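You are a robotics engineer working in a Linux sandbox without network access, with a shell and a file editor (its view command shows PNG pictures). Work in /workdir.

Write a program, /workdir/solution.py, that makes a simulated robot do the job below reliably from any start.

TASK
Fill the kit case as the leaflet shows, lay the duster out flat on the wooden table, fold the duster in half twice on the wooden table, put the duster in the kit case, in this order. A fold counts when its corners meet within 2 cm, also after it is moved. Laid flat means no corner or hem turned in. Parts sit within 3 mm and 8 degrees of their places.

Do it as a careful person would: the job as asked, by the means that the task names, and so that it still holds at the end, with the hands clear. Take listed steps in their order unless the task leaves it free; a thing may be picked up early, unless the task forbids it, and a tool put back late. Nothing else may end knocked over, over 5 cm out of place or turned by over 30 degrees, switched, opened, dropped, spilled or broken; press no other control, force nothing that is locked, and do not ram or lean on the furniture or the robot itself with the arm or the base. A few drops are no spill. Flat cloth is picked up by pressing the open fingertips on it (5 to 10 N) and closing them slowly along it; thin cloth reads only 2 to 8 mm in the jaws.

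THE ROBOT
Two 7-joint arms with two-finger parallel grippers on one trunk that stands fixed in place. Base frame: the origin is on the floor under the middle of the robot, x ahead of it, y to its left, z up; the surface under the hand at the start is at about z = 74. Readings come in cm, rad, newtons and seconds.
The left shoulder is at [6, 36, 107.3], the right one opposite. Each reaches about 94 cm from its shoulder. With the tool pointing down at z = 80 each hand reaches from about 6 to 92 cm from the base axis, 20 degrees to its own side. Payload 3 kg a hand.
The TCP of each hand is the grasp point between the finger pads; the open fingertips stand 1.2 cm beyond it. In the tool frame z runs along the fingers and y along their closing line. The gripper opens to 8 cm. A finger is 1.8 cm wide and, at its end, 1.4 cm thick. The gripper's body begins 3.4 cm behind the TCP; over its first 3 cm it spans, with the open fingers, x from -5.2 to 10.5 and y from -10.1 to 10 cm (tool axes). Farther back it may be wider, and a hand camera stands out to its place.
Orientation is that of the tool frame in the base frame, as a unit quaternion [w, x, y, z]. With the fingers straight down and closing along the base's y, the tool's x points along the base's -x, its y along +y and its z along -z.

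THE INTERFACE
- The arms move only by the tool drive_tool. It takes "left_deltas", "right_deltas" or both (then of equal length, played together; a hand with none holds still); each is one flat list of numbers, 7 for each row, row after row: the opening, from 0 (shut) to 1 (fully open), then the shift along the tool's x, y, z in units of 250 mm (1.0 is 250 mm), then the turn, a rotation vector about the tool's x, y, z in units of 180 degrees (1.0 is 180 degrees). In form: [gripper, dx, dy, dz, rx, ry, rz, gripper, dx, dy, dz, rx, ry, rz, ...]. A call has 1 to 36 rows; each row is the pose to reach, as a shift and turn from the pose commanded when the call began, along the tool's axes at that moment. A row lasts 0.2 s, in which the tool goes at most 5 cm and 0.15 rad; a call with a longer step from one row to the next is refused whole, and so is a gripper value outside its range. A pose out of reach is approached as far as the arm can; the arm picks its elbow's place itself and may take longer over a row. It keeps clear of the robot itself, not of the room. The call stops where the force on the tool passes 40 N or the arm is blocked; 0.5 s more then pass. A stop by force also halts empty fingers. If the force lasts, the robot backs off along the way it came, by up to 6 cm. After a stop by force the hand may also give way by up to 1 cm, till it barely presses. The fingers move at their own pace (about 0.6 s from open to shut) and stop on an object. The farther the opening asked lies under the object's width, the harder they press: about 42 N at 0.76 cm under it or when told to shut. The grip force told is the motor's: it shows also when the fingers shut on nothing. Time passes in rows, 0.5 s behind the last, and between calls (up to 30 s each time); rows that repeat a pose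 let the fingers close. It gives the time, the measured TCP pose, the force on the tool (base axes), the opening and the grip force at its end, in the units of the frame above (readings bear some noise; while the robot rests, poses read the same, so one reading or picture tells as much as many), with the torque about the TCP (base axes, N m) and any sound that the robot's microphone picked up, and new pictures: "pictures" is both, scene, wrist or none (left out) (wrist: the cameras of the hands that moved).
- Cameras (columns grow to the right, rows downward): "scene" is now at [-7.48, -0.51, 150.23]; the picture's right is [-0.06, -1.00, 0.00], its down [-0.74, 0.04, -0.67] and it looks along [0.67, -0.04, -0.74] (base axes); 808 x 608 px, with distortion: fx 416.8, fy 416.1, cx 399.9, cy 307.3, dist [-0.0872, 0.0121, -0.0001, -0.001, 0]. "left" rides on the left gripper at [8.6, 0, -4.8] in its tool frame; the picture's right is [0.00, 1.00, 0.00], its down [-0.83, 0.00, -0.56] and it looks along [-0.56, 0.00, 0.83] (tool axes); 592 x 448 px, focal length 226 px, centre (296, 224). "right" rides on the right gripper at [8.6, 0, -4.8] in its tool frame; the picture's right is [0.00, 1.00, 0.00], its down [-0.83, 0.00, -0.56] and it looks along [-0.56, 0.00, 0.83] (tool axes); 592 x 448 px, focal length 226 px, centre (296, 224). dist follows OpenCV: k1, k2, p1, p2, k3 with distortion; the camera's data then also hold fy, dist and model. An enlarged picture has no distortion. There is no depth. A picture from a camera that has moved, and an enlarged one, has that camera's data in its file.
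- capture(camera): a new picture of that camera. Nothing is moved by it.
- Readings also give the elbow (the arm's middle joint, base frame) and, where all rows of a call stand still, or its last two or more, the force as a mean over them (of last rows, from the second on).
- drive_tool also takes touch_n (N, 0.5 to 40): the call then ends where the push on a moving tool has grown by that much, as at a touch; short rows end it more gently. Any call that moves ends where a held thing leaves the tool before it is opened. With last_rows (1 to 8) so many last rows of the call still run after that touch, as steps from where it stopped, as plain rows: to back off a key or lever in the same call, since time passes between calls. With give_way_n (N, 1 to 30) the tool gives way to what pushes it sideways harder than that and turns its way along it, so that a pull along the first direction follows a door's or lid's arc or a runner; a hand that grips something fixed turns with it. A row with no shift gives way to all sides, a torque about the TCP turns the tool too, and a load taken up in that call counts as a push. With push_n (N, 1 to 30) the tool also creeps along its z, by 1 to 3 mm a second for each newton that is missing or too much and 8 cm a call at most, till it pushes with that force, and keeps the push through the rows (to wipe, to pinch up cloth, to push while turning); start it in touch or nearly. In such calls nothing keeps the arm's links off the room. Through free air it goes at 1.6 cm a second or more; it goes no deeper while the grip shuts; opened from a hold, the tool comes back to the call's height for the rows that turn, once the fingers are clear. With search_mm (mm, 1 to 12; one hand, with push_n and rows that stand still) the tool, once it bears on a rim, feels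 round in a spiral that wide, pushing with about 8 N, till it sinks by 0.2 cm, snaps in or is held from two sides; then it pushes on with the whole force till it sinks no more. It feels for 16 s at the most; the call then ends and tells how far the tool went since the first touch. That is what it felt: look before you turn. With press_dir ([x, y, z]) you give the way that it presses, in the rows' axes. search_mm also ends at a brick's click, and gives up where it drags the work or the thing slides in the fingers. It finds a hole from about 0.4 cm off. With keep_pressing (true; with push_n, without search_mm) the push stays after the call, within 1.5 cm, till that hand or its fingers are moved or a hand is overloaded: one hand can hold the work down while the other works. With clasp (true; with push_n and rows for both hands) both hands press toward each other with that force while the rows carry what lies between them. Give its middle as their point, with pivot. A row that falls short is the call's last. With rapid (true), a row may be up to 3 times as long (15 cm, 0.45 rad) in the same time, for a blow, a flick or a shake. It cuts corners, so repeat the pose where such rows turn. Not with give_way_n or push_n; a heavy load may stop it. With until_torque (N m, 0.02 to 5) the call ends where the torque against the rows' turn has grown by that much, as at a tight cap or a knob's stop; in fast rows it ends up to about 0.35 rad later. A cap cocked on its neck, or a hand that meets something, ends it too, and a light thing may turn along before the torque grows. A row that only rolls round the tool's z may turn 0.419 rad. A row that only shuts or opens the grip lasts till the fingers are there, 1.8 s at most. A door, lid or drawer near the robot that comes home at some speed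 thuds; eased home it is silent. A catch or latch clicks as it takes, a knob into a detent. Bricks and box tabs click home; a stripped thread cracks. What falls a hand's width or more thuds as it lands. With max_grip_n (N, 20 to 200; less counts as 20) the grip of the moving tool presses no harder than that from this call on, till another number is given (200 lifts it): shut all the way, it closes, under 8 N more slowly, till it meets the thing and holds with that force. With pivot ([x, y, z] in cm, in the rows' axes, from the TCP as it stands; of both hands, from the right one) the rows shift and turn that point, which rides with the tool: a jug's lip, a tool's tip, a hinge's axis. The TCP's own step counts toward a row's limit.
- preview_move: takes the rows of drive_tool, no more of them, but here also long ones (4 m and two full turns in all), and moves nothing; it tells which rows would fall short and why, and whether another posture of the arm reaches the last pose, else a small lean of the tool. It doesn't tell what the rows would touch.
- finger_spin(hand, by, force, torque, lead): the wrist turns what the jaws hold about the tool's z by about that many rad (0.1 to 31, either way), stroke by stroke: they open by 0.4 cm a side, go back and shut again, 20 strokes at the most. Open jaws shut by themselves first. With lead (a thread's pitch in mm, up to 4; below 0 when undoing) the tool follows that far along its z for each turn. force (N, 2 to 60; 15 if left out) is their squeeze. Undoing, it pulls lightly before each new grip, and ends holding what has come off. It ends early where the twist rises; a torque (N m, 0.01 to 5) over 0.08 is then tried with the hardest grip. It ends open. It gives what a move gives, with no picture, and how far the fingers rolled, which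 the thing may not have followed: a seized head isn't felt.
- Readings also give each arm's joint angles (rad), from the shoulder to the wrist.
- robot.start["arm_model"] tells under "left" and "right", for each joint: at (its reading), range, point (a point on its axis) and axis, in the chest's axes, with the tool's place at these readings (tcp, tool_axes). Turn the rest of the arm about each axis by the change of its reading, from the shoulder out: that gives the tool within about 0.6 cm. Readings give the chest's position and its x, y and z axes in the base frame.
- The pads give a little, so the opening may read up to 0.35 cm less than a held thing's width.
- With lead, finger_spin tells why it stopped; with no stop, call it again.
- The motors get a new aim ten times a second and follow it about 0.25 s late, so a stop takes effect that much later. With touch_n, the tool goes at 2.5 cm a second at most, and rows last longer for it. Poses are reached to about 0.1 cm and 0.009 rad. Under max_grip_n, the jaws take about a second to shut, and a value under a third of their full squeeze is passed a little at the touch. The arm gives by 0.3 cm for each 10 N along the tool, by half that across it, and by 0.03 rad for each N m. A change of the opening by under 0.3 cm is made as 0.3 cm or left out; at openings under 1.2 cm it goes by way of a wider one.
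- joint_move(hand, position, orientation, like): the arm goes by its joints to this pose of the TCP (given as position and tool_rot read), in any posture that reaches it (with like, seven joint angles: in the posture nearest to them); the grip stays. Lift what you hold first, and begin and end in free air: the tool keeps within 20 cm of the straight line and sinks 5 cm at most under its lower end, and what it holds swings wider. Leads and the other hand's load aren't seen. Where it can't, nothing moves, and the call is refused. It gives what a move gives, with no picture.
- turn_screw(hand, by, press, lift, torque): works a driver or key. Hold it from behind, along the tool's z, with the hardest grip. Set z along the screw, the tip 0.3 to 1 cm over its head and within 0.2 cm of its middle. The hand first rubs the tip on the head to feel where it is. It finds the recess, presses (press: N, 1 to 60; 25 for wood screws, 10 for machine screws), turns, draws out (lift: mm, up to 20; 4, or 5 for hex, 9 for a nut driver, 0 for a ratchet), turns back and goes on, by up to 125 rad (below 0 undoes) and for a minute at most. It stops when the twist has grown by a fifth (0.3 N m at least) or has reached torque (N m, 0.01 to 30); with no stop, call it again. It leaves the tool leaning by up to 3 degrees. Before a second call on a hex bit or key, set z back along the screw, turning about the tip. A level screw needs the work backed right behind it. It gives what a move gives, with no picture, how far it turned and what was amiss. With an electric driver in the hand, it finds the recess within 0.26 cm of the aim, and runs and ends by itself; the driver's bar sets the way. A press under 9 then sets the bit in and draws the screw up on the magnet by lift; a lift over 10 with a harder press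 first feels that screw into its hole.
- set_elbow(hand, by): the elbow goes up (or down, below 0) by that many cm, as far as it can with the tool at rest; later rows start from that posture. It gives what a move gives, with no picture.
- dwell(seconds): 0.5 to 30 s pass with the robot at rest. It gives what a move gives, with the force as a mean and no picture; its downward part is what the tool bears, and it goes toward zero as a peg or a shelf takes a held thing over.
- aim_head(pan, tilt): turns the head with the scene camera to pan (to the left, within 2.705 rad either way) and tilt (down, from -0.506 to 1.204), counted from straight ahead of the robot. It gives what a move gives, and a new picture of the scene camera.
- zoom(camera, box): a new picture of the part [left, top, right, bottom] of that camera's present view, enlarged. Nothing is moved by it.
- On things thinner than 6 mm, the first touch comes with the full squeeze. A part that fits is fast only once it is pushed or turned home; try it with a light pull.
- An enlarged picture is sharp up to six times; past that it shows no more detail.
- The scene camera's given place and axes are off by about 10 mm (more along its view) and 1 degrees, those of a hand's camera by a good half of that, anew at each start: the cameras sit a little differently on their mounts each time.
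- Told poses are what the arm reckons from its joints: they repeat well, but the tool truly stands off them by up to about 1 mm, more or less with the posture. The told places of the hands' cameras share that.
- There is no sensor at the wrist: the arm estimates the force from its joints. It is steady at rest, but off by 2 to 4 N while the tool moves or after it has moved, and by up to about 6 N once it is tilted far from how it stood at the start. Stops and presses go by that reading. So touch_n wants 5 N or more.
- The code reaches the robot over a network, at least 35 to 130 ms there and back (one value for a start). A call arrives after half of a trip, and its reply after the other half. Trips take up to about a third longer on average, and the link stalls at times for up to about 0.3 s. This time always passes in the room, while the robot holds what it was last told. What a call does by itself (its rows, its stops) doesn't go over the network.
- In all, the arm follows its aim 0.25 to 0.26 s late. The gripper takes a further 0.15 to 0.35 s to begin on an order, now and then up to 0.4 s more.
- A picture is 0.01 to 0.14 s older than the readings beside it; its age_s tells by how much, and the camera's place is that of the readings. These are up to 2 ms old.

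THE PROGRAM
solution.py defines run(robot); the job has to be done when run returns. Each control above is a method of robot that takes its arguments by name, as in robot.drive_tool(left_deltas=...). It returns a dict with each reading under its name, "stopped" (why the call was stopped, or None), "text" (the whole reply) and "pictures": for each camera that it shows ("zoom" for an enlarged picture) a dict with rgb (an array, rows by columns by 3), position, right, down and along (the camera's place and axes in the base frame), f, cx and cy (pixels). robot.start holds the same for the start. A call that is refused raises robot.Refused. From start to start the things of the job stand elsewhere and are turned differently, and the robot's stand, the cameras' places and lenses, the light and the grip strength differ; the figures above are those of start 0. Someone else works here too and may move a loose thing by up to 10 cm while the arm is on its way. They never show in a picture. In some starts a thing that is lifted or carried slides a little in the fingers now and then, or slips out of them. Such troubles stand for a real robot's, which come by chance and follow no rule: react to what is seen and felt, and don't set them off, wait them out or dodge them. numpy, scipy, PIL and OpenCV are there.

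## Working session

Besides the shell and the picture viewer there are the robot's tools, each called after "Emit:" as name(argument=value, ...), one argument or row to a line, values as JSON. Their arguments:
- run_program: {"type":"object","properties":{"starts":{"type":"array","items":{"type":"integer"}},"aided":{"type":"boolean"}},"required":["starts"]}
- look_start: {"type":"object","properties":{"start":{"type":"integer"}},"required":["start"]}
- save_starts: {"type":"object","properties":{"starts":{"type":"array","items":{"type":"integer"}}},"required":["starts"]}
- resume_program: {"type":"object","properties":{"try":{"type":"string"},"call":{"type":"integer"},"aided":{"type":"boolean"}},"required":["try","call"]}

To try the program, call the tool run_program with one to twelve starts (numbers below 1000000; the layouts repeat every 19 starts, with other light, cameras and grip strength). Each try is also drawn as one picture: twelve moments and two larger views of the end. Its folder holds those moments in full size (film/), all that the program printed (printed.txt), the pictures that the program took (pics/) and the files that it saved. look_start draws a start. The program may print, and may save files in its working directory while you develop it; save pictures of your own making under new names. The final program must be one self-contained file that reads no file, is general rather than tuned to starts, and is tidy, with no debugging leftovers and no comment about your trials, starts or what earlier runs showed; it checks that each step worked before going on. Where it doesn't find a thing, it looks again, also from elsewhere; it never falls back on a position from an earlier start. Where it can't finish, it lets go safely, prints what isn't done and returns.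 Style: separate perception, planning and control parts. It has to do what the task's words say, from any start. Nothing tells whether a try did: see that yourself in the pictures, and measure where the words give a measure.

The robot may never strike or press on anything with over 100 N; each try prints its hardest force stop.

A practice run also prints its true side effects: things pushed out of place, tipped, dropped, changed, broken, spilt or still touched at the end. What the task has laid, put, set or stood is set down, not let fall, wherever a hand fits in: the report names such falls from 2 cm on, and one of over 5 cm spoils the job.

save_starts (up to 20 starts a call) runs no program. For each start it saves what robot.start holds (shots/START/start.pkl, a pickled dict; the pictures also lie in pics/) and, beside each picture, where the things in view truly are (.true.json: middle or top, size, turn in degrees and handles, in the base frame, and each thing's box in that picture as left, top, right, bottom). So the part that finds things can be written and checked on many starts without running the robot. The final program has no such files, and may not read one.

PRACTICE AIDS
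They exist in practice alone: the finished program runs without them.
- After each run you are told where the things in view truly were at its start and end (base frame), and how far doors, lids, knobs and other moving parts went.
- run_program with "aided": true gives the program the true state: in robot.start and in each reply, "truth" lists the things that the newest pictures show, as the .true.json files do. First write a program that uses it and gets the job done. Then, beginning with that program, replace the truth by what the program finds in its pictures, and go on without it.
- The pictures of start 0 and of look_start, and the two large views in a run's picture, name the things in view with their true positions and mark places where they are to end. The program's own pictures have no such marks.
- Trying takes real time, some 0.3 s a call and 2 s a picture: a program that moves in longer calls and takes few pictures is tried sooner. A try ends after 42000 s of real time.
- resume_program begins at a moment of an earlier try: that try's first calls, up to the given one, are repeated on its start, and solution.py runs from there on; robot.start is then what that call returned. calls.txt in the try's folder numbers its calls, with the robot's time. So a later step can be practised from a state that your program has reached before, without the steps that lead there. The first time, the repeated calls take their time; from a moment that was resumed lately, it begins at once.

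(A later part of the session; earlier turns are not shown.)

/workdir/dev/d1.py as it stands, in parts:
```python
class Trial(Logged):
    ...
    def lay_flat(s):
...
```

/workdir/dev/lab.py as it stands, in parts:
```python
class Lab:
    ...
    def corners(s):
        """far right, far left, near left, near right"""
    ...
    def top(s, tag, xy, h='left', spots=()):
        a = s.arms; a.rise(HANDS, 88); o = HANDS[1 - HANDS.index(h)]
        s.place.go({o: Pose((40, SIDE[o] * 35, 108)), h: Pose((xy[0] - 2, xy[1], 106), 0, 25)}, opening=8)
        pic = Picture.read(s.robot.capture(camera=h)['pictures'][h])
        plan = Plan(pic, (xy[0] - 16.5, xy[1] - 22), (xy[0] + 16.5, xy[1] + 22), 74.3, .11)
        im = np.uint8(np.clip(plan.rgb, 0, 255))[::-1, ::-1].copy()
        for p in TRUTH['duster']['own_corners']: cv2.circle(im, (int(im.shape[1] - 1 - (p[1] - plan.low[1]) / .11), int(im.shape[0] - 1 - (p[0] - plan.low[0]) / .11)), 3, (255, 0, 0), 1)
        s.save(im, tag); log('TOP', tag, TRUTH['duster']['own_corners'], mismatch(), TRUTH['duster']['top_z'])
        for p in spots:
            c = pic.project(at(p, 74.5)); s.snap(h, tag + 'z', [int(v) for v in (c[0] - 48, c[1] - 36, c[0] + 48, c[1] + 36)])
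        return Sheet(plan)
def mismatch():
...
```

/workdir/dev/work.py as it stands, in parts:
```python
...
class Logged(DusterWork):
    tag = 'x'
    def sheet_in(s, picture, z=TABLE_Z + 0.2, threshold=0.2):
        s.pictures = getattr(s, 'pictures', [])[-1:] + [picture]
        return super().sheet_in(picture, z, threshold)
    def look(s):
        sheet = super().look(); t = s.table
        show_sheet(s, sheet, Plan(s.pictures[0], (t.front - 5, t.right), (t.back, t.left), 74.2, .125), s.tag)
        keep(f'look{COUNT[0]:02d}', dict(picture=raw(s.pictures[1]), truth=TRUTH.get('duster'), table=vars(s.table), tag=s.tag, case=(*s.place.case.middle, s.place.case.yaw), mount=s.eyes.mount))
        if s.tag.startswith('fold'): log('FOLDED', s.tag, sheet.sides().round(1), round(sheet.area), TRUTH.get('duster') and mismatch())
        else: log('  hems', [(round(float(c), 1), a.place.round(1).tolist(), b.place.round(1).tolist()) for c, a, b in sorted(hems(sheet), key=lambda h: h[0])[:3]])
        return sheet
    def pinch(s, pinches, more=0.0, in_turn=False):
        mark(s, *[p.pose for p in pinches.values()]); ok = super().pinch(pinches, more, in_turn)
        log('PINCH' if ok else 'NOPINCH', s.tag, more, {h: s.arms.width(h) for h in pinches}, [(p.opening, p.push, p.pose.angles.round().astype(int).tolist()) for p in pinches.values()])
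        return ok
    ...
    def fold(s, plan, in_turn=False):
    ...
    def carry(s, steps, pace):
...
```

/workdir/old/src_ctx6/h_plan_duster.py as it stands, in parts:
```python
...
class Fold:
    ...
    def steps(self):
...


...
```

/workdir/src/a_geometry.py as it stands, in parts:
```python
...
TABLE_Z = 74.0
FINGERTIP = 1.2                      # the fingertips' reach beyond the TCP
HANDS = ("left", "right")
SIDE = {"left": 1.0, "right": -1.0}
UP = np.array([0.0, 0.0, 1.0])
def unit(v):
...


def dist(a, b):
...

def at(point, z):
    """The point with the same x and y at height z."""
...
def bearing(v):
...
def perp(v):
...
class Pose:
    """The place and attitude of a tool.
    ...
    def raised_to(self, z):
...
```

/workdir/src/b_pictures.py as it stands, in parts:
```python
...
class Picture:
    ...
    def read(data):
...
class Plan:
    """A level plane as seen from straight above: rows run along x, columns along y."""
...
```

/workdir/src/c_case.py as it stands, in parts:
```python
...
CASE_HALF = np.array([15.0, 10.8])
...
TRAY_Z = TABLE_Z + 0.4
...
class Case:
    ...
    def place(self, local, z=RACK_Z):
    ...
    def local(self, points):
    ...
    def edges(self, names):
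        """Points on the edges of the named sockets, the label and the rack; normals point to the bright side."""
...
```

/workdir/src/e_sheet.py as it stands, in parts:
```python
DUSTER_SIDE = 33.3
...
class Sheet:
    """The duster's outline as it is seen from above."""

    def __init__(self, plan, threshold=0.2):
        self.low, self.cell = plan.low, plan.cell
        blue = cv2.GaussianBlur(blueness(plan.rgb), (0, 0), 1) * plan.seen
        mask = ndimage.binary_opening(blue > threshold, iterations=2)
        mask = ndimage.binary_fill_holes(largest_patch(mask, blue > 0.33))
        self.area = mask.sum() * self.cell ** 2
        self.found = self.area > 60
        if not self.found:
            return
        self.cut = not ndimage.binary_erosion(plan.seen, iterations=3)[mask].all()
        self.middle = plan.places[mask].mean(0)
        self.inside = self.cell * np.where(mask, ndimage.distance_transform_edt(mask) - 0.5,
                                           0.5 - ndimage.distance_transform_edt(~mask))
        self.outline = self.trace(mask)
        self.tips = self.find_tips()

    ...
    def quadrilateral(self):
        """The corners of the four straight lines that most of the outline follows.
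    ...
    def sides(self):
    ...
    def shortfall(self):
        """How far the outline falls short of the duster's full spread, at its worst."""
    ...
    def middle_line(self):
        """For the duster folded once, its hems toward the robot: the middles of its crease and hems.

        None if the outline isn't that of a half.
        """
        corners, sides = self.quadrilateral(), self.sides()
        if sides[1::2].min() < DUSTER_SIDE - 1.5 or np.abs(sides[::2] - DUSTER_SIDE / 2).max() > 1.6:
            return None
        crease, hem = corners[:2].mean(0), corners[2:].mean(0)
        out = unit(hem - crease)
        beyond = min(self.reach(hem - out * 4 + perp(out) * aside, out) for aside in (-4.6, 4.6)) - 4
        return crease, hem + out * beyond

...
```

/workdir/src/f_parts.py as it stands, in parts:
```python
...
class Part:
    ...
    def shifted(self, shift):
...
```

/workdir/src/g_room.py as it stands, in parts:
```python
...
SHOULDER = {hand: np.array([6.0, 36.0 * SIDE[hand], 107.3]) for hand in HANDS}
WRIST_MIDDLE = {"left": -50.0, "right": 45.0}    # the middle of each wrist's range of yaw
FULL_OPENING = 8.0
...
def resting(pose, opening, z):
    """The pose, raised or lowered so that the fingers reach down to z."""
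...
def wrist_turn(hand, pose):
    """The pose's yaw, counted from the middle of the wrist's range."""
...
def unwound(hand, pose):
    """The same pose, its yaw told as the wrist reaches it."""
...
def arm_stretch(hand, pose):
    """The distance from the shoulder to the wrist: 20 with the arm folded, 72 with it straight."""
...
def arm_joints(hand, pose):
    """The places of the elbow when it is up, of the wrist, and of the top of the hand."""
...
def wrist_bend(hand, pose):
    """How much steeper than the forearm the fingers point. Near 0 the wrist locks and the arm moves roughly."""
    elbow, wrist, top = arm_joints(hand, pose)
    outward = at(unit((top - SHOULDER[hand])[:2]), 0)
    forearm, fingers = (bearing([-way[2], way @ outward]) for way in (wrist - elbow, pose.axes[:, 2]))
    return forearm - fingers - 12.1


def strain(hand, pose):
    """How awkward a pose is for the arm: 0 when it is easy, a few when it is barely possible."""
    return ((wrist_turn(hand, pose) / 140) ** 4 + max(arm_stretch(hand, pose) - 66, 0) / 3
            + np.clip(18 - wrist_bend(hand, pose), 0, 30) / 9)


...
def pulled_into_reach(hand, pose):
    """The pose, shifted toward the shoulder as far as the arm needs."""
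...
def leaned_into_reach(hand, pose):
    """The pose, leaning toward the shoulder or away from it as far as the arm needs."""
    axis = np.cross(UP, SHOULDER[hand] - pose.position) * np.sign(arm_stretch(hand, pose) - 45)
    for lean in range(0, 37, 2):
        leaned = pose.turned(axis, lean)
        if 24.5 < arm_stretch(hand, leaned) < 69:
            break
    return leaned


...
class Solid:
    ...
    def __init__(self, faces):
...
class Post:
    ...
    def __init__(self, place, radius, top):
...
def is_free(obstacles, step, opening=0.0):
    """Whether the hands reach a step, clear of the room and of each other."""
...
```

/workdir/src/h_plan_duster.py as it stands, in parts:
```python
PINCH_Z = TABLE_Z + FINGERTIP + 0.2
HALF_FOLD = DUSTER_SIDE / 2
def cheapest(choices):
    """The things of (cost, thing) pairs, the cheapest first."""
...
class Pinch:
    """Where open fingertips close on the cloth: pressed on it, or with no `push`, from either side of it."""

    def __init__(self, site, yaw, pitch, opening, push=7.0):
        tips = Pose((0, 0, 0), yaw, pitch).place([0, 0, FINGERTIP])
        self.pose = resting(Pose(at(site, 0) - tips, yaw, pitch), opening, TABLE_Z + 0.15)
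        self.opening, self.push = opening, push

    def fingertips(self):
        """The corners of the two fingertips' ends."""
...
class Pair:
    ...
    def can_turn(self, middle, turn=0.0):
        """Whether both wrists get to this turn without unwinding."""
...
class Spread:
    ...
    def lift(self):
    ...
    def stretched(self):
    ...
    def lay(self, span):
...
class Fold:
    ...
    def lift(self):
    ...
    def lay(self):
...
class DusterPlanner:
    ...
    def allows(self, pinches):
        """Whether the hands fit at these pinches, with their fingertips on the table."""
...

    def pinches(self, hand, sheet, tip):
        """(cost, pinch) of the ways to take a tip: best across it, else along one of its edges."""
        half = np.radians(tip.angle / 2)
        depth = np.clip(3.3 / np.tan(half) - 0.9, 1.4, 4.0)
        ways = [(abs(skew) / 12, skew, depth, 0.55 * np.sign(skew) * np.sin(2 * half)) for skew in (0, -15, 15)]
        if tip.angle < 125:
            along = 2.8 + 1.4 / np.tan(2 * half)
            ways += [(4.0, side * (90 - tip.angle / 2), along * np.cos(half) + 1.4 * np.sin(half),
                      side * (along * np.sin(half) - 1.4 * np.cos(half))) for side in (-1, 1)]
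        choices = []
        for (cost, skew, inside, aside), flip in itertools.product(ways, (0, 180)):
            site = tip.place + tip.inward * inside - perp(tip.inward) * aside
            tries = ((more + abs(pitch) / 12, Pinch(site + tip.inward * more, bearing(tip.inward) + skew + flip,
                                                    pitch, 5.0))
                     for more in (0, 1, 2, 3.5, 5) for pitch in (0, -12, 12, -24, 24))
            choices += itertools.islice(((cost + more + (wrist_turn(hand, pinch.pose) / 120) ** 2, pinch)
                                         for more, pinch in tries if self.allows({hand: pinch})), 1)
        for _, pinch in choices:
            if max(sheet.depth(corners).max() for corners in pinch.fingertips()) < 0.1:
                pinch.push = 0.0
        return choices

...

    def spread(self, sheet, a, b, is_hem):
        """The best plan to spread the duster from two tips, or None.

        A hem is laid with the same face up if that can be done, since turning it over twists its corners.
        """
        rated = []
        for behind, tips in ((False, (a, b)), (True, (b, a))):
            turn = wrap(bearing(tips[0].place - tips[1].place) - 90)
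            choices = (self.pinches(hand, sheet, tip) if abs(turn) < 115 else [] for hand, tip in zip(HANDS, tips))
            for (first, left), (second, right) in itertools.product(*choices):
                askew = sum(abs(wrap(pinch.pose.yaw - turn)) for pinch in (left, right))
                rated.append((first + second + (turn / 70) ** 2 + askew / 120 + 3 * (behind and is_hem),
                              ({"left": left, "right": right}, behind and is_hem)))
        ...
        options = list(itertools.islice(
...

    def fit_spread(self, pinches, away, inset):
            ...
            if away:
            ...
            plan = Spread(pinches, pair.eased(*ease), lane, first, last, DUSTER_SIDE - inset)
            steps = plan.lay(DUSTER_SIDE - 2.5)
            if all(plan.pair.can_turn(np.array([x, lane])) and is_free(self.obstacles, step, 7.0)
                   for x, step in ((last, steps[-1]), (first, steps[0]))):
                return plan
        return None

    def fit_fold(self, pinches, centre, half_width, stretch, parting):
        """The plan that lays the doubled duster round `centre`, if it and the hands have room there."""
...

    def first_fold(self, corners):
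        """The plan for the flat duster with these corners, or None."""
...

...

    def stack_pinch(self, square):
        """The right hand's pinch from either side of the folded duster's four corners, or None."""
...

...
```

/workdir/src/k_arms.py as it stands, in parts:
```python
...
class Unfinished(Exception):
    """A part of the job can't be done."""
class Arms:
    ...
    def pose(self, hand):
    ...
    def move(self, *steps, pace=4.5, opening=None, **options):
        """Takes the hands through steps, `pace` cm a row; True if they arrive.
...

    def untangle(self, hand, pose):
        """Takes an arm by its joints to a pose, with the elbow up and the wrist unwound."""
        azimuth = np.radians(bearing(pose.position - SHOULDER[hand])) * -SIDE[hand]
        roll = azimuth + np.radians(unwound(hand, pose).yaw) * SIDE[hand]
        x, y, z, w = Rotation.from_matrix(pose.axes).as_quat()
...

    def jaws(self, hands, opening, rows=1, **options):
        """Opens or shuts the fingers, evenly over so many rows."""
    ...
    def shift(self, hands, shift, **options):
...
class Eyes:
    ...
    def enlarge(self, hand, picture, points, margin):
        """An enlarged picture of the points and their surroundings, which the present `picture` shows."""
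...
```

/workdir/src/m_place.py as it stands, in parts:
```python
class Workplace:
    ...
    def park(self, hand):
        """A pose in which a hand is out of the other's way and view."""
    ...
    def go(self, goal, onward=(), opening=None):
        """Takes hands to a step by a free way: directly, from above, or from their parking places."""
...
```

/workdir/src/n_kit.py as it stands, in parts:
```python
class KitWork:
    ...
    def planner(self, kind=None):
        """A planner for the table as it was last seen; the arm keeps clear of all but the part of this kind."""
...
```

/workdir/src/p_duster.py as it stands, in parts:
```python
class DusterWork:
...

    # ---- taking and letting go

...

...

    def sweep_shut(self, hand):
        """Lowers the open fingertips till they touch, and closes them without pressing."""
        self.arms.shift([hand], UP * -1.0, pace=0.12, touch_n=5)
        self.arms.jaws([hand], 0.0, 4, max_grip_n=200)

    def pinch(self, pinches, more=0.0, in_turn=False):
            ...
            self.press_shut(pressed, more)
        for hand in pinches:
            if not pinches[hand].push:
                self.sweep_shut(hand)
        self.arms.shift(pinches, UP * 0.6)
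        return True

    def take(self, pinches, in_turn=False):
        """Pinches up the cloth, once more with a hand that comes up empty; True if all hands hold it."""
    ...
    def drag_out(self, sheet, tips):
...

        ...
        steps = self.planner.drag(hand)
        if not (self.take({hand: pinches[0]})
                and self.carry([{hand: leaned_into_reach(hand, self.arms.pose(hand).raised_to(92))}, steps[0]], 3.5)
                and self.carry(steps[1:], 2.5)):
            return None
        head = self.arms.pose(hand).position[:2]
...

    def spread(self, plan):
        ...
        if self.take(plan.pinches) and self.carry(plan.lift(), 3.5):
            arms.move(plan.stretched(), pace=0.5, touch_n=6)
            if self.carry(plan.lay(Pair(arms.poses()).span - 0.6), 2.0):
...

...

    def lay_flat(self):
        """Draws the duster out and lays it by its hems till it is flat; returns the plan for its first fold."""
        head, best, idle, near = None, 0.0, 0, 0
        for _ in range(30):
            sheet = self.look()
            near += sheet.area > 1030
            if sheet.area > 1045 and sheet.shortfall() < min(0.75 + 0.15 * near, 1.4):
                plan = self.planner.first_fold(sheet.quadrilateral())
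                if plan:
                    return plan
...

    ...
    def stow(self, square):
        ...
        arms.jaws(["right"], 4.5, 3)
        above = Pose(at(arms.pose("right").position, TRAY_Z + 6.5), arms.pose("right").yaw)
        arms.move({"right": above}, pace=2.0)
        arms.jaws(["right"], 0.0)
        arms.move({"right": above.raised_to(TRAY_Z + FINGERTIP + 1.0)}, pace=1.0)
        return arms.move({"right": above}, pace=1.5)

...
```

```bash
cd /workdir
python3 - <<'EOF'
def sub(path, a, b):
    s = open(path).read(); assert s.count(a) == 1, (path, a, s.count(a)); open(path, 'w').write(s.replace(a, b))
G, H, K, P, E = 'src/g_room.py', 'src/h_plan_duster.py', 'src/k_arms.py', 'src/p_duster.py', 'src/e_sheet.py'
sub(G, '''    """How much steeper than the forearm the fingers point. Near 0 the wrist locks and the arm moves roughly."""
    elbow, wrist, top = arm_joints(hand, pose)
    outward = at(unit((top - SHOULDER[hand])[:2]), 0)
    forearm, fingers = (bearing([-way[2], way @ outward]) for way in (wrist - elbow, pose.axes[:, 2]))
    return forearm - fingers - 12.1
''', '''    """The angle between the forearm and the fingers. Under 14 the wrist locks, and the arm moves roughly."""
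    elbow, wrist, top = arm_joints(hand, pose)
    outward, fingers = at(unit((top - SHOULDER[hand])[:2]), 0), pose.axes[:, 2]
    steeper = np.subtract(*(bearing([-way[2], way @ outward]) for way in (wrist - elbow, fingers))) - 12.1
    return float(np.hypot(max(steeper, 0), np.degrees(np.arcsin(fingers @ np.cross(UP, outward)))))
''')
sub(G, "np.clip(18 - wrist_bend(hand, pose), 0, 30) / 9)", "max(19 - wrist_bend(hand, pose), 0) / 6)")
sub(G, '''        if 24.5 < arm_stretch(hand, leaned) < 69:
''', '''        if 24.5 < arm_stretch(hand, leaned) < 69 and wrist_bend(hand, leaned) > 15:
''')
sub(H, '''    def __init__(self, site, yaw, pitch, opening, push=7.0):
        tips = Pose((0, 0, 0), yaw, pitch).place([0, 0, FINGERTIP])
        self.pose = resting(Pose(at(site, 0) - tips, yaw, pitch), opening, TABLE_Z + 0.15)
''', '''    def __init__(self, site, yaw, pitch, opening, push=7.0, floor=TABLE_Z):
        tips = Pose((0, 0, 0), yaw, pitch).place([0, 0, FINGERTIP])
        self.pose = resting(Pose(at(site, 0) - tips, yaw, pitch), opening, floor + 0.15)
''')
s = open(H).read(); i, j = s.index('    def pinches(self, hand, sheet, tip):'), s.index('    def spread(self, sheet, a, b, is_hem):')
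s = s[:i] + '''    def easiest(self, hand, pinches):
        """(cost, pinch) of the pinch that suits the arm best among those that fit, or None."""
        rated = sorted(((abs(pinch.pose.angles[1]) / 12 + strain(hand, pinch.pose), pinch) for pinch in pinches),
                       key=lambda choice: choice[0])
        return next((choice for choice in rated if self.allows({hand: choice[1]})), None)

    def pinches(self, hand, sheet, tip):
        """(cost, pinch) of the ways to take a tip: best from either side of it, else along one of its edges."""
        half, pointed = np.radians(tip.angle / 2), tip.angle < 125
        depth = np.clip(2.1 / np.tan(half), 1.3, 3.5)
        ways = [(abs(skew) / 8, skew, depth, 0.55 * np.sign(skew) * np.sin(2 * half), 7.5 if pointed else 5.0)
                for skew in (0, -15, 15)]
        if pointed:
            along = 2.0 + 1.4 / np.tan(2 * half)
            ways += [(5.0, side * (90 - tip.angle / 2), along * np.cos(half) + 1.4 * np.sin(half),
                      side * (along * np.sin(half) - 1.4 * np.cos(half)), 5.0) for side in (-1, 1)]
        choices = []
        for (cost, skew, inside, aside, opening), flip in itertools.product(ways, (0, 180)):
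            for more in (0, 1, 2, 3.5, 5):
                site = tip.place + tip.inward * (inside + more) - perp(tip.inward) * aside
                choice = self.easiest(hand, (Pinch(site, bearing(tip.inward) + skew + flip, pitch, opening,
                                                   floor=self.case.floor(site)) for pitch in (0, -12, 12, -24, 24)))
                if choice:
                    choices.append((cost + more + choice[0] + (wrist_turn(hand, choice[1].pose) / 150) ** 2, choice[1]))
                    break
        for _, pinch in choices:
            if max(sheet.depth(corners).max() for corners in pinch.fingertips()) < 0.25:
                pinch.push = 0.0
        return choices

    def drag(self, hand):
        """Steps that hang the duster from one hand and draw it out along the table, to the left."""
        x, y = max(self.table.front + 16, 46), np.clip(self.case_side + 10, -16, self.table.left - 52)
        places = ((x, y, 123), (x, y + 3, 118), (x, y + 24, 94), (x, y + 45, PINCH_Z + 1))
        if hand == "right":
            places = ((x - 4, self.lane - 5, 116), (x, self.lane, 100), (x, self.lane + 12, PINCH_Z + 2))
        return [{hand: leaned_into_reach(hand, Pose(place, WRIST_MIDDLE[hand]))} for place in places]

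''' + s[j:]
open(H, 'w').write(s)
sub(H, '''            steps = plan.lay(DUSTER_SIDE - 2.5)
            if all(plan.pair.can_turn(np.array([x, lane])) and is_free(self.obstacles, step, 7.0)
                   for x, step in ((last, steps[-1]), (first, steps[0]))):
''', '''            steps = plan.lay(DUSTER_SIDE - 2.5)
            if all(plan.pair.can_turn(np.array([x, lane])) and is_free(self.obstacles, step, 7.0)
                   for x, step in ((last, steps[-1]), (first, steps[0]))) and all(
                       is_free(self.obstacles, step) for step in plan.lift()[1::2]):
''')
s = open(H).read(); i, j = s.index('    def first_fold(self, corners):'), s.index('    def stack_pinch(self, square):')
s = s[:i] + '''    def first_fold(self, corners, trailing):
        """The plan for the flat duster with these corners, or None.

        The middle line is measured from the hem that trailed, since that one lies without slack.
        """
        ends = {}
        for hand, far, near in (("right", *corners[[0, 3]]), ("left", *corners[[1, 2]])):
            slack = np.clip(DUSTER_SIDE - dist(far, near), 0, 1.2)
            ends[hand] = (far + near) / 2 + unit(near - far) * trailing * slack / 2
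        across = unit(ends["left"] - ends["right"])
        choices = {hand: self.easiest(hand, (Pinch(end - SIDE[hand] * across * 1.3, bearing(-SIDE[hand] * across),
                                                   pitch, 5.5) for pitch in (0, 8, 14)))
                   for hand, end in ends.items()}
        pinches = {hand: choice[1] for hand, choice in choices.items() if choice}
        spots = cheapest((abs(x - max(14, 50 - self.table.front)) + abs(y - 4) / 2, (x, y))
                         for x in (12.5, 14, 16, 18, 20, 22) for y in (1, 4, 7, 10, 13))
        for x, y in spots if len(pinches) == 2 and self.allows(pinches) else ():
            centre = np.array([self.table.front + x, self.lane + y])
            if all(self.second_fold(centre + [HALF_FOLD / 2 + off, 0.8], centre - [HALF_FOLD / 2 - off, 0])
                   for off in (-1, 1.5)):
                plan = self.fit_fold(pinches, centre, HALF_FOLD, 0.0, 3.0)
                if plan:
                    return plan
        return None

    def second_fold(self, crease, hem):
        """The plan for the strip, from the middles of its crease and of its hems, or None.

        The hands lean outward, so that their fingertips bite with an edge and gather both layers.
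        """
        inward = unit(crease - hem)
        for lean in (18, 14, 10):
            pinches = {"left": Pinch(hem + inward * 1.7, bearing(inward), -20, FULL_OPENING, 9.0),
                       "right": Pinch(crease - inward * 1.55, bearing(-inward), -lean, 6.8, 9.0)}
            for x, y in itertools.product((15, 13.5), (2, 5, -1, 8)) if self.allows(pinches) else ():
                centre = np.array([self.table.front + x, self.lane + y])
                plan = self.fit_fold(pinches, centre, HALF_FOLD / 2 + 3, 0.8, FULL_OPENING)
                if plan:
                    return plan
        return None

''' + s[j:]
open(H, 'w').write(s)
sub(K, '''    def untangle(self, hand, pose):
        """Takes an arm by its joints to a pose, with the elbow up and the wrist unwound."""
        azimuth = np.radians(bearing(pose.position - SHOULDER[hand])) * -SIDE[hand]
''', '''    def is_tangled(self, hand):
        """Whether the upper arm or the forearm has rolled far from where it is with the elbow up."""
        joints = self.readings[hand + "_joint angles"]
        return max(abs(joints[2]), abs(joints[4])) > 1.2

    def untangle(self, hand, pose):
        """Takes an arm by its joints to a pose, with the elbow up and the wrist unwound."""
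        azimuth = np.radians(bearing(pose.position - SHOULDER[hand])) * -SIDE[hand]
''')
sub(E, '''        if sides[1::2].min() < DUSTER_SIDE - 1.5 or np.abs(sides[::2] - DUSTER_SIDE / 2).max() > 1.6:
''', '''        if np.abs(sides[1::2] - DUSTER_SIDE).max() > 1.5 or np.abs(sides[::2] - DUSTER_SIDE / 2).max() > 1.6:
''')
s = open(P).read(); i, j = s.index('    def sheet_in('), s.index('    # ---- taking and letting go')
s = s[:i] + '''    def sheet_in(self, picture, z):
        table = self.table
        plan = Plan(picture, (table.front - 5, table.right), (table.back, table.left), z, 0.125)
        on_case = np.all(np.abs(self.place.case.local(plan.places)) < CASE_HALF + 1, axis=-1)
        return Sheet(plan, np.where(on_case, 0.3, 0.2))

    def take_view(self):
        """Takes a hand right above where the duster was seen, and the other aside; returns the first."""
        table = self.table
        hand = "left" if self.seen_at > self.planner.case_side else "right"
        view = pulled_into_reach(hand, Pose((table.front + 15, max(self.seen_at, table.right + 22), 116), 0, 20))
        aside = Pose((table.front + 4, np.clip(view.position[1] - 42, table.right + 20, -25), 110))
        step = {"left": view, "right": aside} if hand == "left" else {"left": self.place.park("left"), "right": view}
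        if not self.place.go(step, opening=FULL_OPENING):
            return None
        for tangled in filter(self.arms.is_tangled, HANDS):
            self.arms.untangle(tangled, step[tangled])
        return hand

    def look(self, z=TABLE_Z + 0.2):
        """The duster's outline at height z, seen from right above it."""
        elsewhere = [self.place.case.middle[1], self.planner.lane - 10, self.planner.lane + 30]
        for _ in range(8):
            hand = self.take_view()
            picture = hand and self.eyes.look(hand)
            sheet = picture and self.sheet_in(picture, z)
            if not (sheet and sheet.found):
                self.seen_at = elsewhere.pop() if elsewhere else self.seen_at
            elif abs(sheet.middle[1] - self.seen_at) > 12:
                self.seen_at = sheet.middle[1]
            else:
                outline = np.c_[sheet.outline, np.full(len(sheet.outline), z)]
                closer = self.sheet_in(self.eyes.enlarge(hand, picture, outline, 2.0), z)
                return closer if closer.found else sheet
        raise Unfinished("the duster can't be found")

''' + s[j:]
open(P, 'w').write(s)
sub(P, '''    def sweep_shut(self, hand):
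        """Lowers the open fingertips till they touch, and closes them without pressing."""
        self.arms.shift([hand], UP * -1.0, pace=0.12, touch_n=5)
        self.arms.jaws([hand], 0.0, 4, max_grip_n=200)
''', '''    def sweep_shut(self, hands):
        """Lowers the open fingertips till they touch, and closes them without pressing."""
        for hand in hands:
            self.arms.shift([hand], UP * -1.1, pace=0.12, touch_n=5)
        self.arms.jaws(hands, 0.0, 4, max_grip_n=200)
''')
sub(P, '''        for hand in pinches:
            if not pinches[hand].push:
                self.sweep_shut(hand)
        self.arms.shift(pinches, UP * 0.6)
''', '''        swept = [hand for hand, pinch in pinches.items() if not pinch.push]
        if swept:
            self.sweep_shut(swept)
        self.arms.shift(pinches, UP * 0.6, max_grip_n=200)
''')
sub(P, '''        if not (self.take({hand: pinches[0]})
                and self.carry([{hand: leaned_into_reach(hand, self.arms.pose(hand).raised_to(92))}, steps[0]], 3.5)
                and self.carry(steps[1:], 2.5)):
''', '''        up = leaned_into_reach(hand, pinches[0].pose.raised_to(92 if hand == "left" else 112))
        if not (self.take({hand: pinches[0]}) and self.carry([{hand: up}], 3.5) and self.carry(steps[:1], 3.5)
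                and self.carry(steps[1:], 2.5)):
''')
sub(P, "arms.move(plan.stretched(), pace=0.5, touch_n=6)", "arms.move(plan.stretched(), pace=0.3, touch_n=6)")
sub(P, '''    def lay_flat(self):
        """Draws the duster out and lays it by its hems till it is flat; returns the plan for its first fold."""
        head, best, idle, near = None, 0.0, 0, 0
        for _ in range(30):
            sheet = self.look()
            near += sheet.area > 1030
            if sheet.area > 1045 and sheet.shortfall() < min(0.75 + 0.15 * near, 1.4):
                plan = self.planner.first_fold(sheet.quadrilateral())
''', '''    def lay_flat(self):
        """Draws the duster out and lays it by its hems till it is flat; returns the plan for its first fold."""
        head, best, idle, near = None, 0.0, 0, 0
        for _ in range(30):
            sheet = self.look()
            near += sheet.area > 1030
            if sheet.area > 1040 and sheet.shortfall() < min(1.0 + 0.1 * near, 1.4):
                plan = self.planner.first_fold(sheet.quadrilateral(), self.trailing)
''')
sub(P, '''        above = Pose(at(arms.pose("right").position, TRAY_Z + 6.5), arms.pose("right").yaw)
''', '''        low = leaned_into_reach("right", Pose(at(arms.pose("right").position, TRAY_Z + FINGERTIP + 1.0),
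                                              arms.pose("right").yaw))
        above = low.shifted(UP * 4.3)
''')
sub(P, '''arms.move({"right": above.raised_to(TRAY_Z + FINGERTIP + 1.0)}, pace=1.0)''', '''arms.move({"right": low}, pace=1.0)''')
sub(E, "def __init__(self, plan, threshold=0.2):", "def __init__(self, plan, threshold):")
W = 'dev/work.py'
sub(W, '''    def sheet_in(s, picture, z=TABLE_Z + 0.2, threshold=0.2):''', '''    def sheet_in(s, picture, z):''')
sub(W, "super().sheet_in(picture, z, threshold)", "super().sheet_in(picture, z)")
sub(W, '''    def look(s):
        sheet = super().look();''', '''    def look(s, z=TABLE_Z + 0.2):
        sheet = super().look(z);''')
sub(W, "[(p.opening, p.push, p.pose.angles.round().astype(int).tolist()) for p in pinches.values()]", "[(p.opening, p.push, p.pose.angles.round().astype(int).tolist(), round(wrist_bend(h, p.pose)), s.arms.readings[h + '_joint angles'][5]) for h, p in pinches.items()]")
sub('dev/d1.py', '''    def look(s):
        if s.flattening and s.arms.readings['time'] > 560: raise Unfinished('time')
        return super().look()''', '''    def look(s, z=TABLE_Z + 0.2):
        if s.flattening and s.arms.readings['time'] > 520: raise Unfinished('time')
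        return super().look(z)''')
sub('dev/lab.py', 'return Sheet(plan)', 'return Sheet(plan, 0.2)')
EOF
cat dev/t_folds.py dev/t_replay.py dev/brief.py | cut -c1-260
```

```text
import sys, json, glob, time
exec(''.join(open(f).read() for f in sorted(glob.glob('src/*.py'))))
np.set_printoptions(precision=1, suppress=True, linewidth=200)
import pickle
LAY = pickle.load(open('dev/layouts.pkl', 'rb'))
def scene(i):
    things = LAY[i]
    tx, ty, _ = things['wooden table_top']['top']; T = Table.__new__(Table)
    T.front, T.back, T.right, T.left = tx - 35, tx + 35, ty - 57, ty + 57
    L = things.get('leaflet', dict(centre=[T.front + 50, ty - 8], yaw=-90)); back = heading(L['yaw'] + 90); mid = np.array(L['centre'][:2]) - back * 9.7
    T.leaflet = mid + np.outer([-.5, .5], perp(back)) * 42
    return T, Case(tx - 15, ty - 27.5, 0.0), things
if __name__ == '__main__':
  for i in range(19):
    T, case, _ = scene(i); P = DusterPlanner(T, case); t = time.time()
    c = np.array([T.front + 19.5, P.lane]) + np.array([[1, -1], [1, 1], [-1, 1], [-1, -1]]) * 16.65
    f1 = P.first_fold(c); out = [i, T.front, T.right + 57]
    if f1:
        f2 = P.second_fold(f1.centre + [8.3, 0], f1.centre - [8.3, 0])
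        lean = lambda f: [int(np.degrees(np.arcsin(-s[h].axes[0, 2]))) for s in f.lay()[:5:2] for h in ['right']]
        out += [f1.centre - [T.front, P.lane], lean(f1), f2.centre - [T.front, P.lane], lean(f2), round(arms_gap(poses_of(f2.pinches)), 1), round(min(arms_gap(s) for s in f2.lift()), 1)]
        pinch = Pinch(f2.centre + [-6.3, 6.3], -45, 0, 8, 0); lift, lay = P.stow(pinch)
        out += [P.allows({'right': pinch}), [int(s['right'].angles[1]) for s in lift + lay], all(reaches('right', s['right']) for s in lift + lay), round(min(clearance(P.obstacles, s['right'], 4.5) for s in lift + lay), 1)]
    print(*out, round(time.time() - t, 1))
import pickle, glob, time, sys
exec(''.join(open(f).read() for f in sorted(glob.glob('src/*.py'))))
np.set_printoptions(precision=1, suppress=True, linewidth=200)
def load(f):
    D = pickle.load(open(f, 'rb')); T = Table.__new__(Table); vars(T).update(D['table']); p = D['picture']
    pic = Picture(np.float32(p['rgb']), p['position'], p['axes'], p['f'], p['centre'])
    return D, T, pic, Sheet(Plan(pic, (T.front - 5, T.right), (T.back, T.left), 74.2, .125))
if __name__ == '__main__':
  for f in sorted(glob.glob('runs/008_start[035]/look0[3-6].pkl')):
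    D, T, pic, s = load(f); H = hems(s); t0 = time.time(); out = None
    if H:
        _, a, b = H[0]
        ch = {h: [pinch_choices(h, s, T, fixtures(T), t, bearing(b.place - a.place)) for t in (a, b)] for h in HANDS}
        pp = pair_pinches(ch, np.array([T.front + 18, 5]))
        out = pp and [(p.shut.position[:2], p.pose.angles[:2]) for p in pp.values()] + [round(arms_gap(pp['left'].shut, pp['right'].shut), 1)]
    print(f[9:], round(s.area), round(shortfall(s), 1), out, round(time.time() - t0, 1))
import sys,glob,re
run=sys.argv[1]
for d in sorted(glob.glob(f'runs/{run}_*'),key=lambda d:int(d.split('start')[1].split('_')[0])):
    if len(sys.argv)>2 and d.split('start')[1] not in sys.argv[2:]: continue
    out=[]
    for l in open(d+'/log.txt'):
        if l.startswith('LOOK'):
            m=re.search(r'LOOK (\d+) .* area (\d+) short (\S+)',l); out.append(f"[{m[1]}:{m[2]}"+(f"/{m[3]}" if int(m[2])>950 else '')+"]")
        elif l.startswith('PINCH'):
            w=re.findall(r"'(l|r)\w+': ([\d.]+)",l); out.append(l.split()[1][:2]+l.split()[1][4:5].strip('abcdefghijklmnopqrstuvwxyz')+':'+','.join(a+b.lstrip('0') for a,b in w))
        elif l.startswith('FOLDED'): out.append('{'+re.sub(r'\s+',' ',l[7:].strip()).split('[[')[0]+'}')
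        elif l.startswith('CARRYFAIL'): out.append('CF')
        elif l.startswith('NOPINCH'): out.append('NP')
        elif l.startswith('   PREVIEW'): out.append('pv')
        elif l.startswith('   REFUSED'): out.append('REF')
        elif l.startswith('Traceback'): out.append('CRASH')
        elif 'joint_move' in l: out.append('jm')
        elif 'STOP' in l and 'touch_n' not in l: out.append('!'+l.split('STOP')[1].split(':')[1][:30].strip()+'!')
    print(d.split('start')[1],' '.join(o for o in out if o))
```

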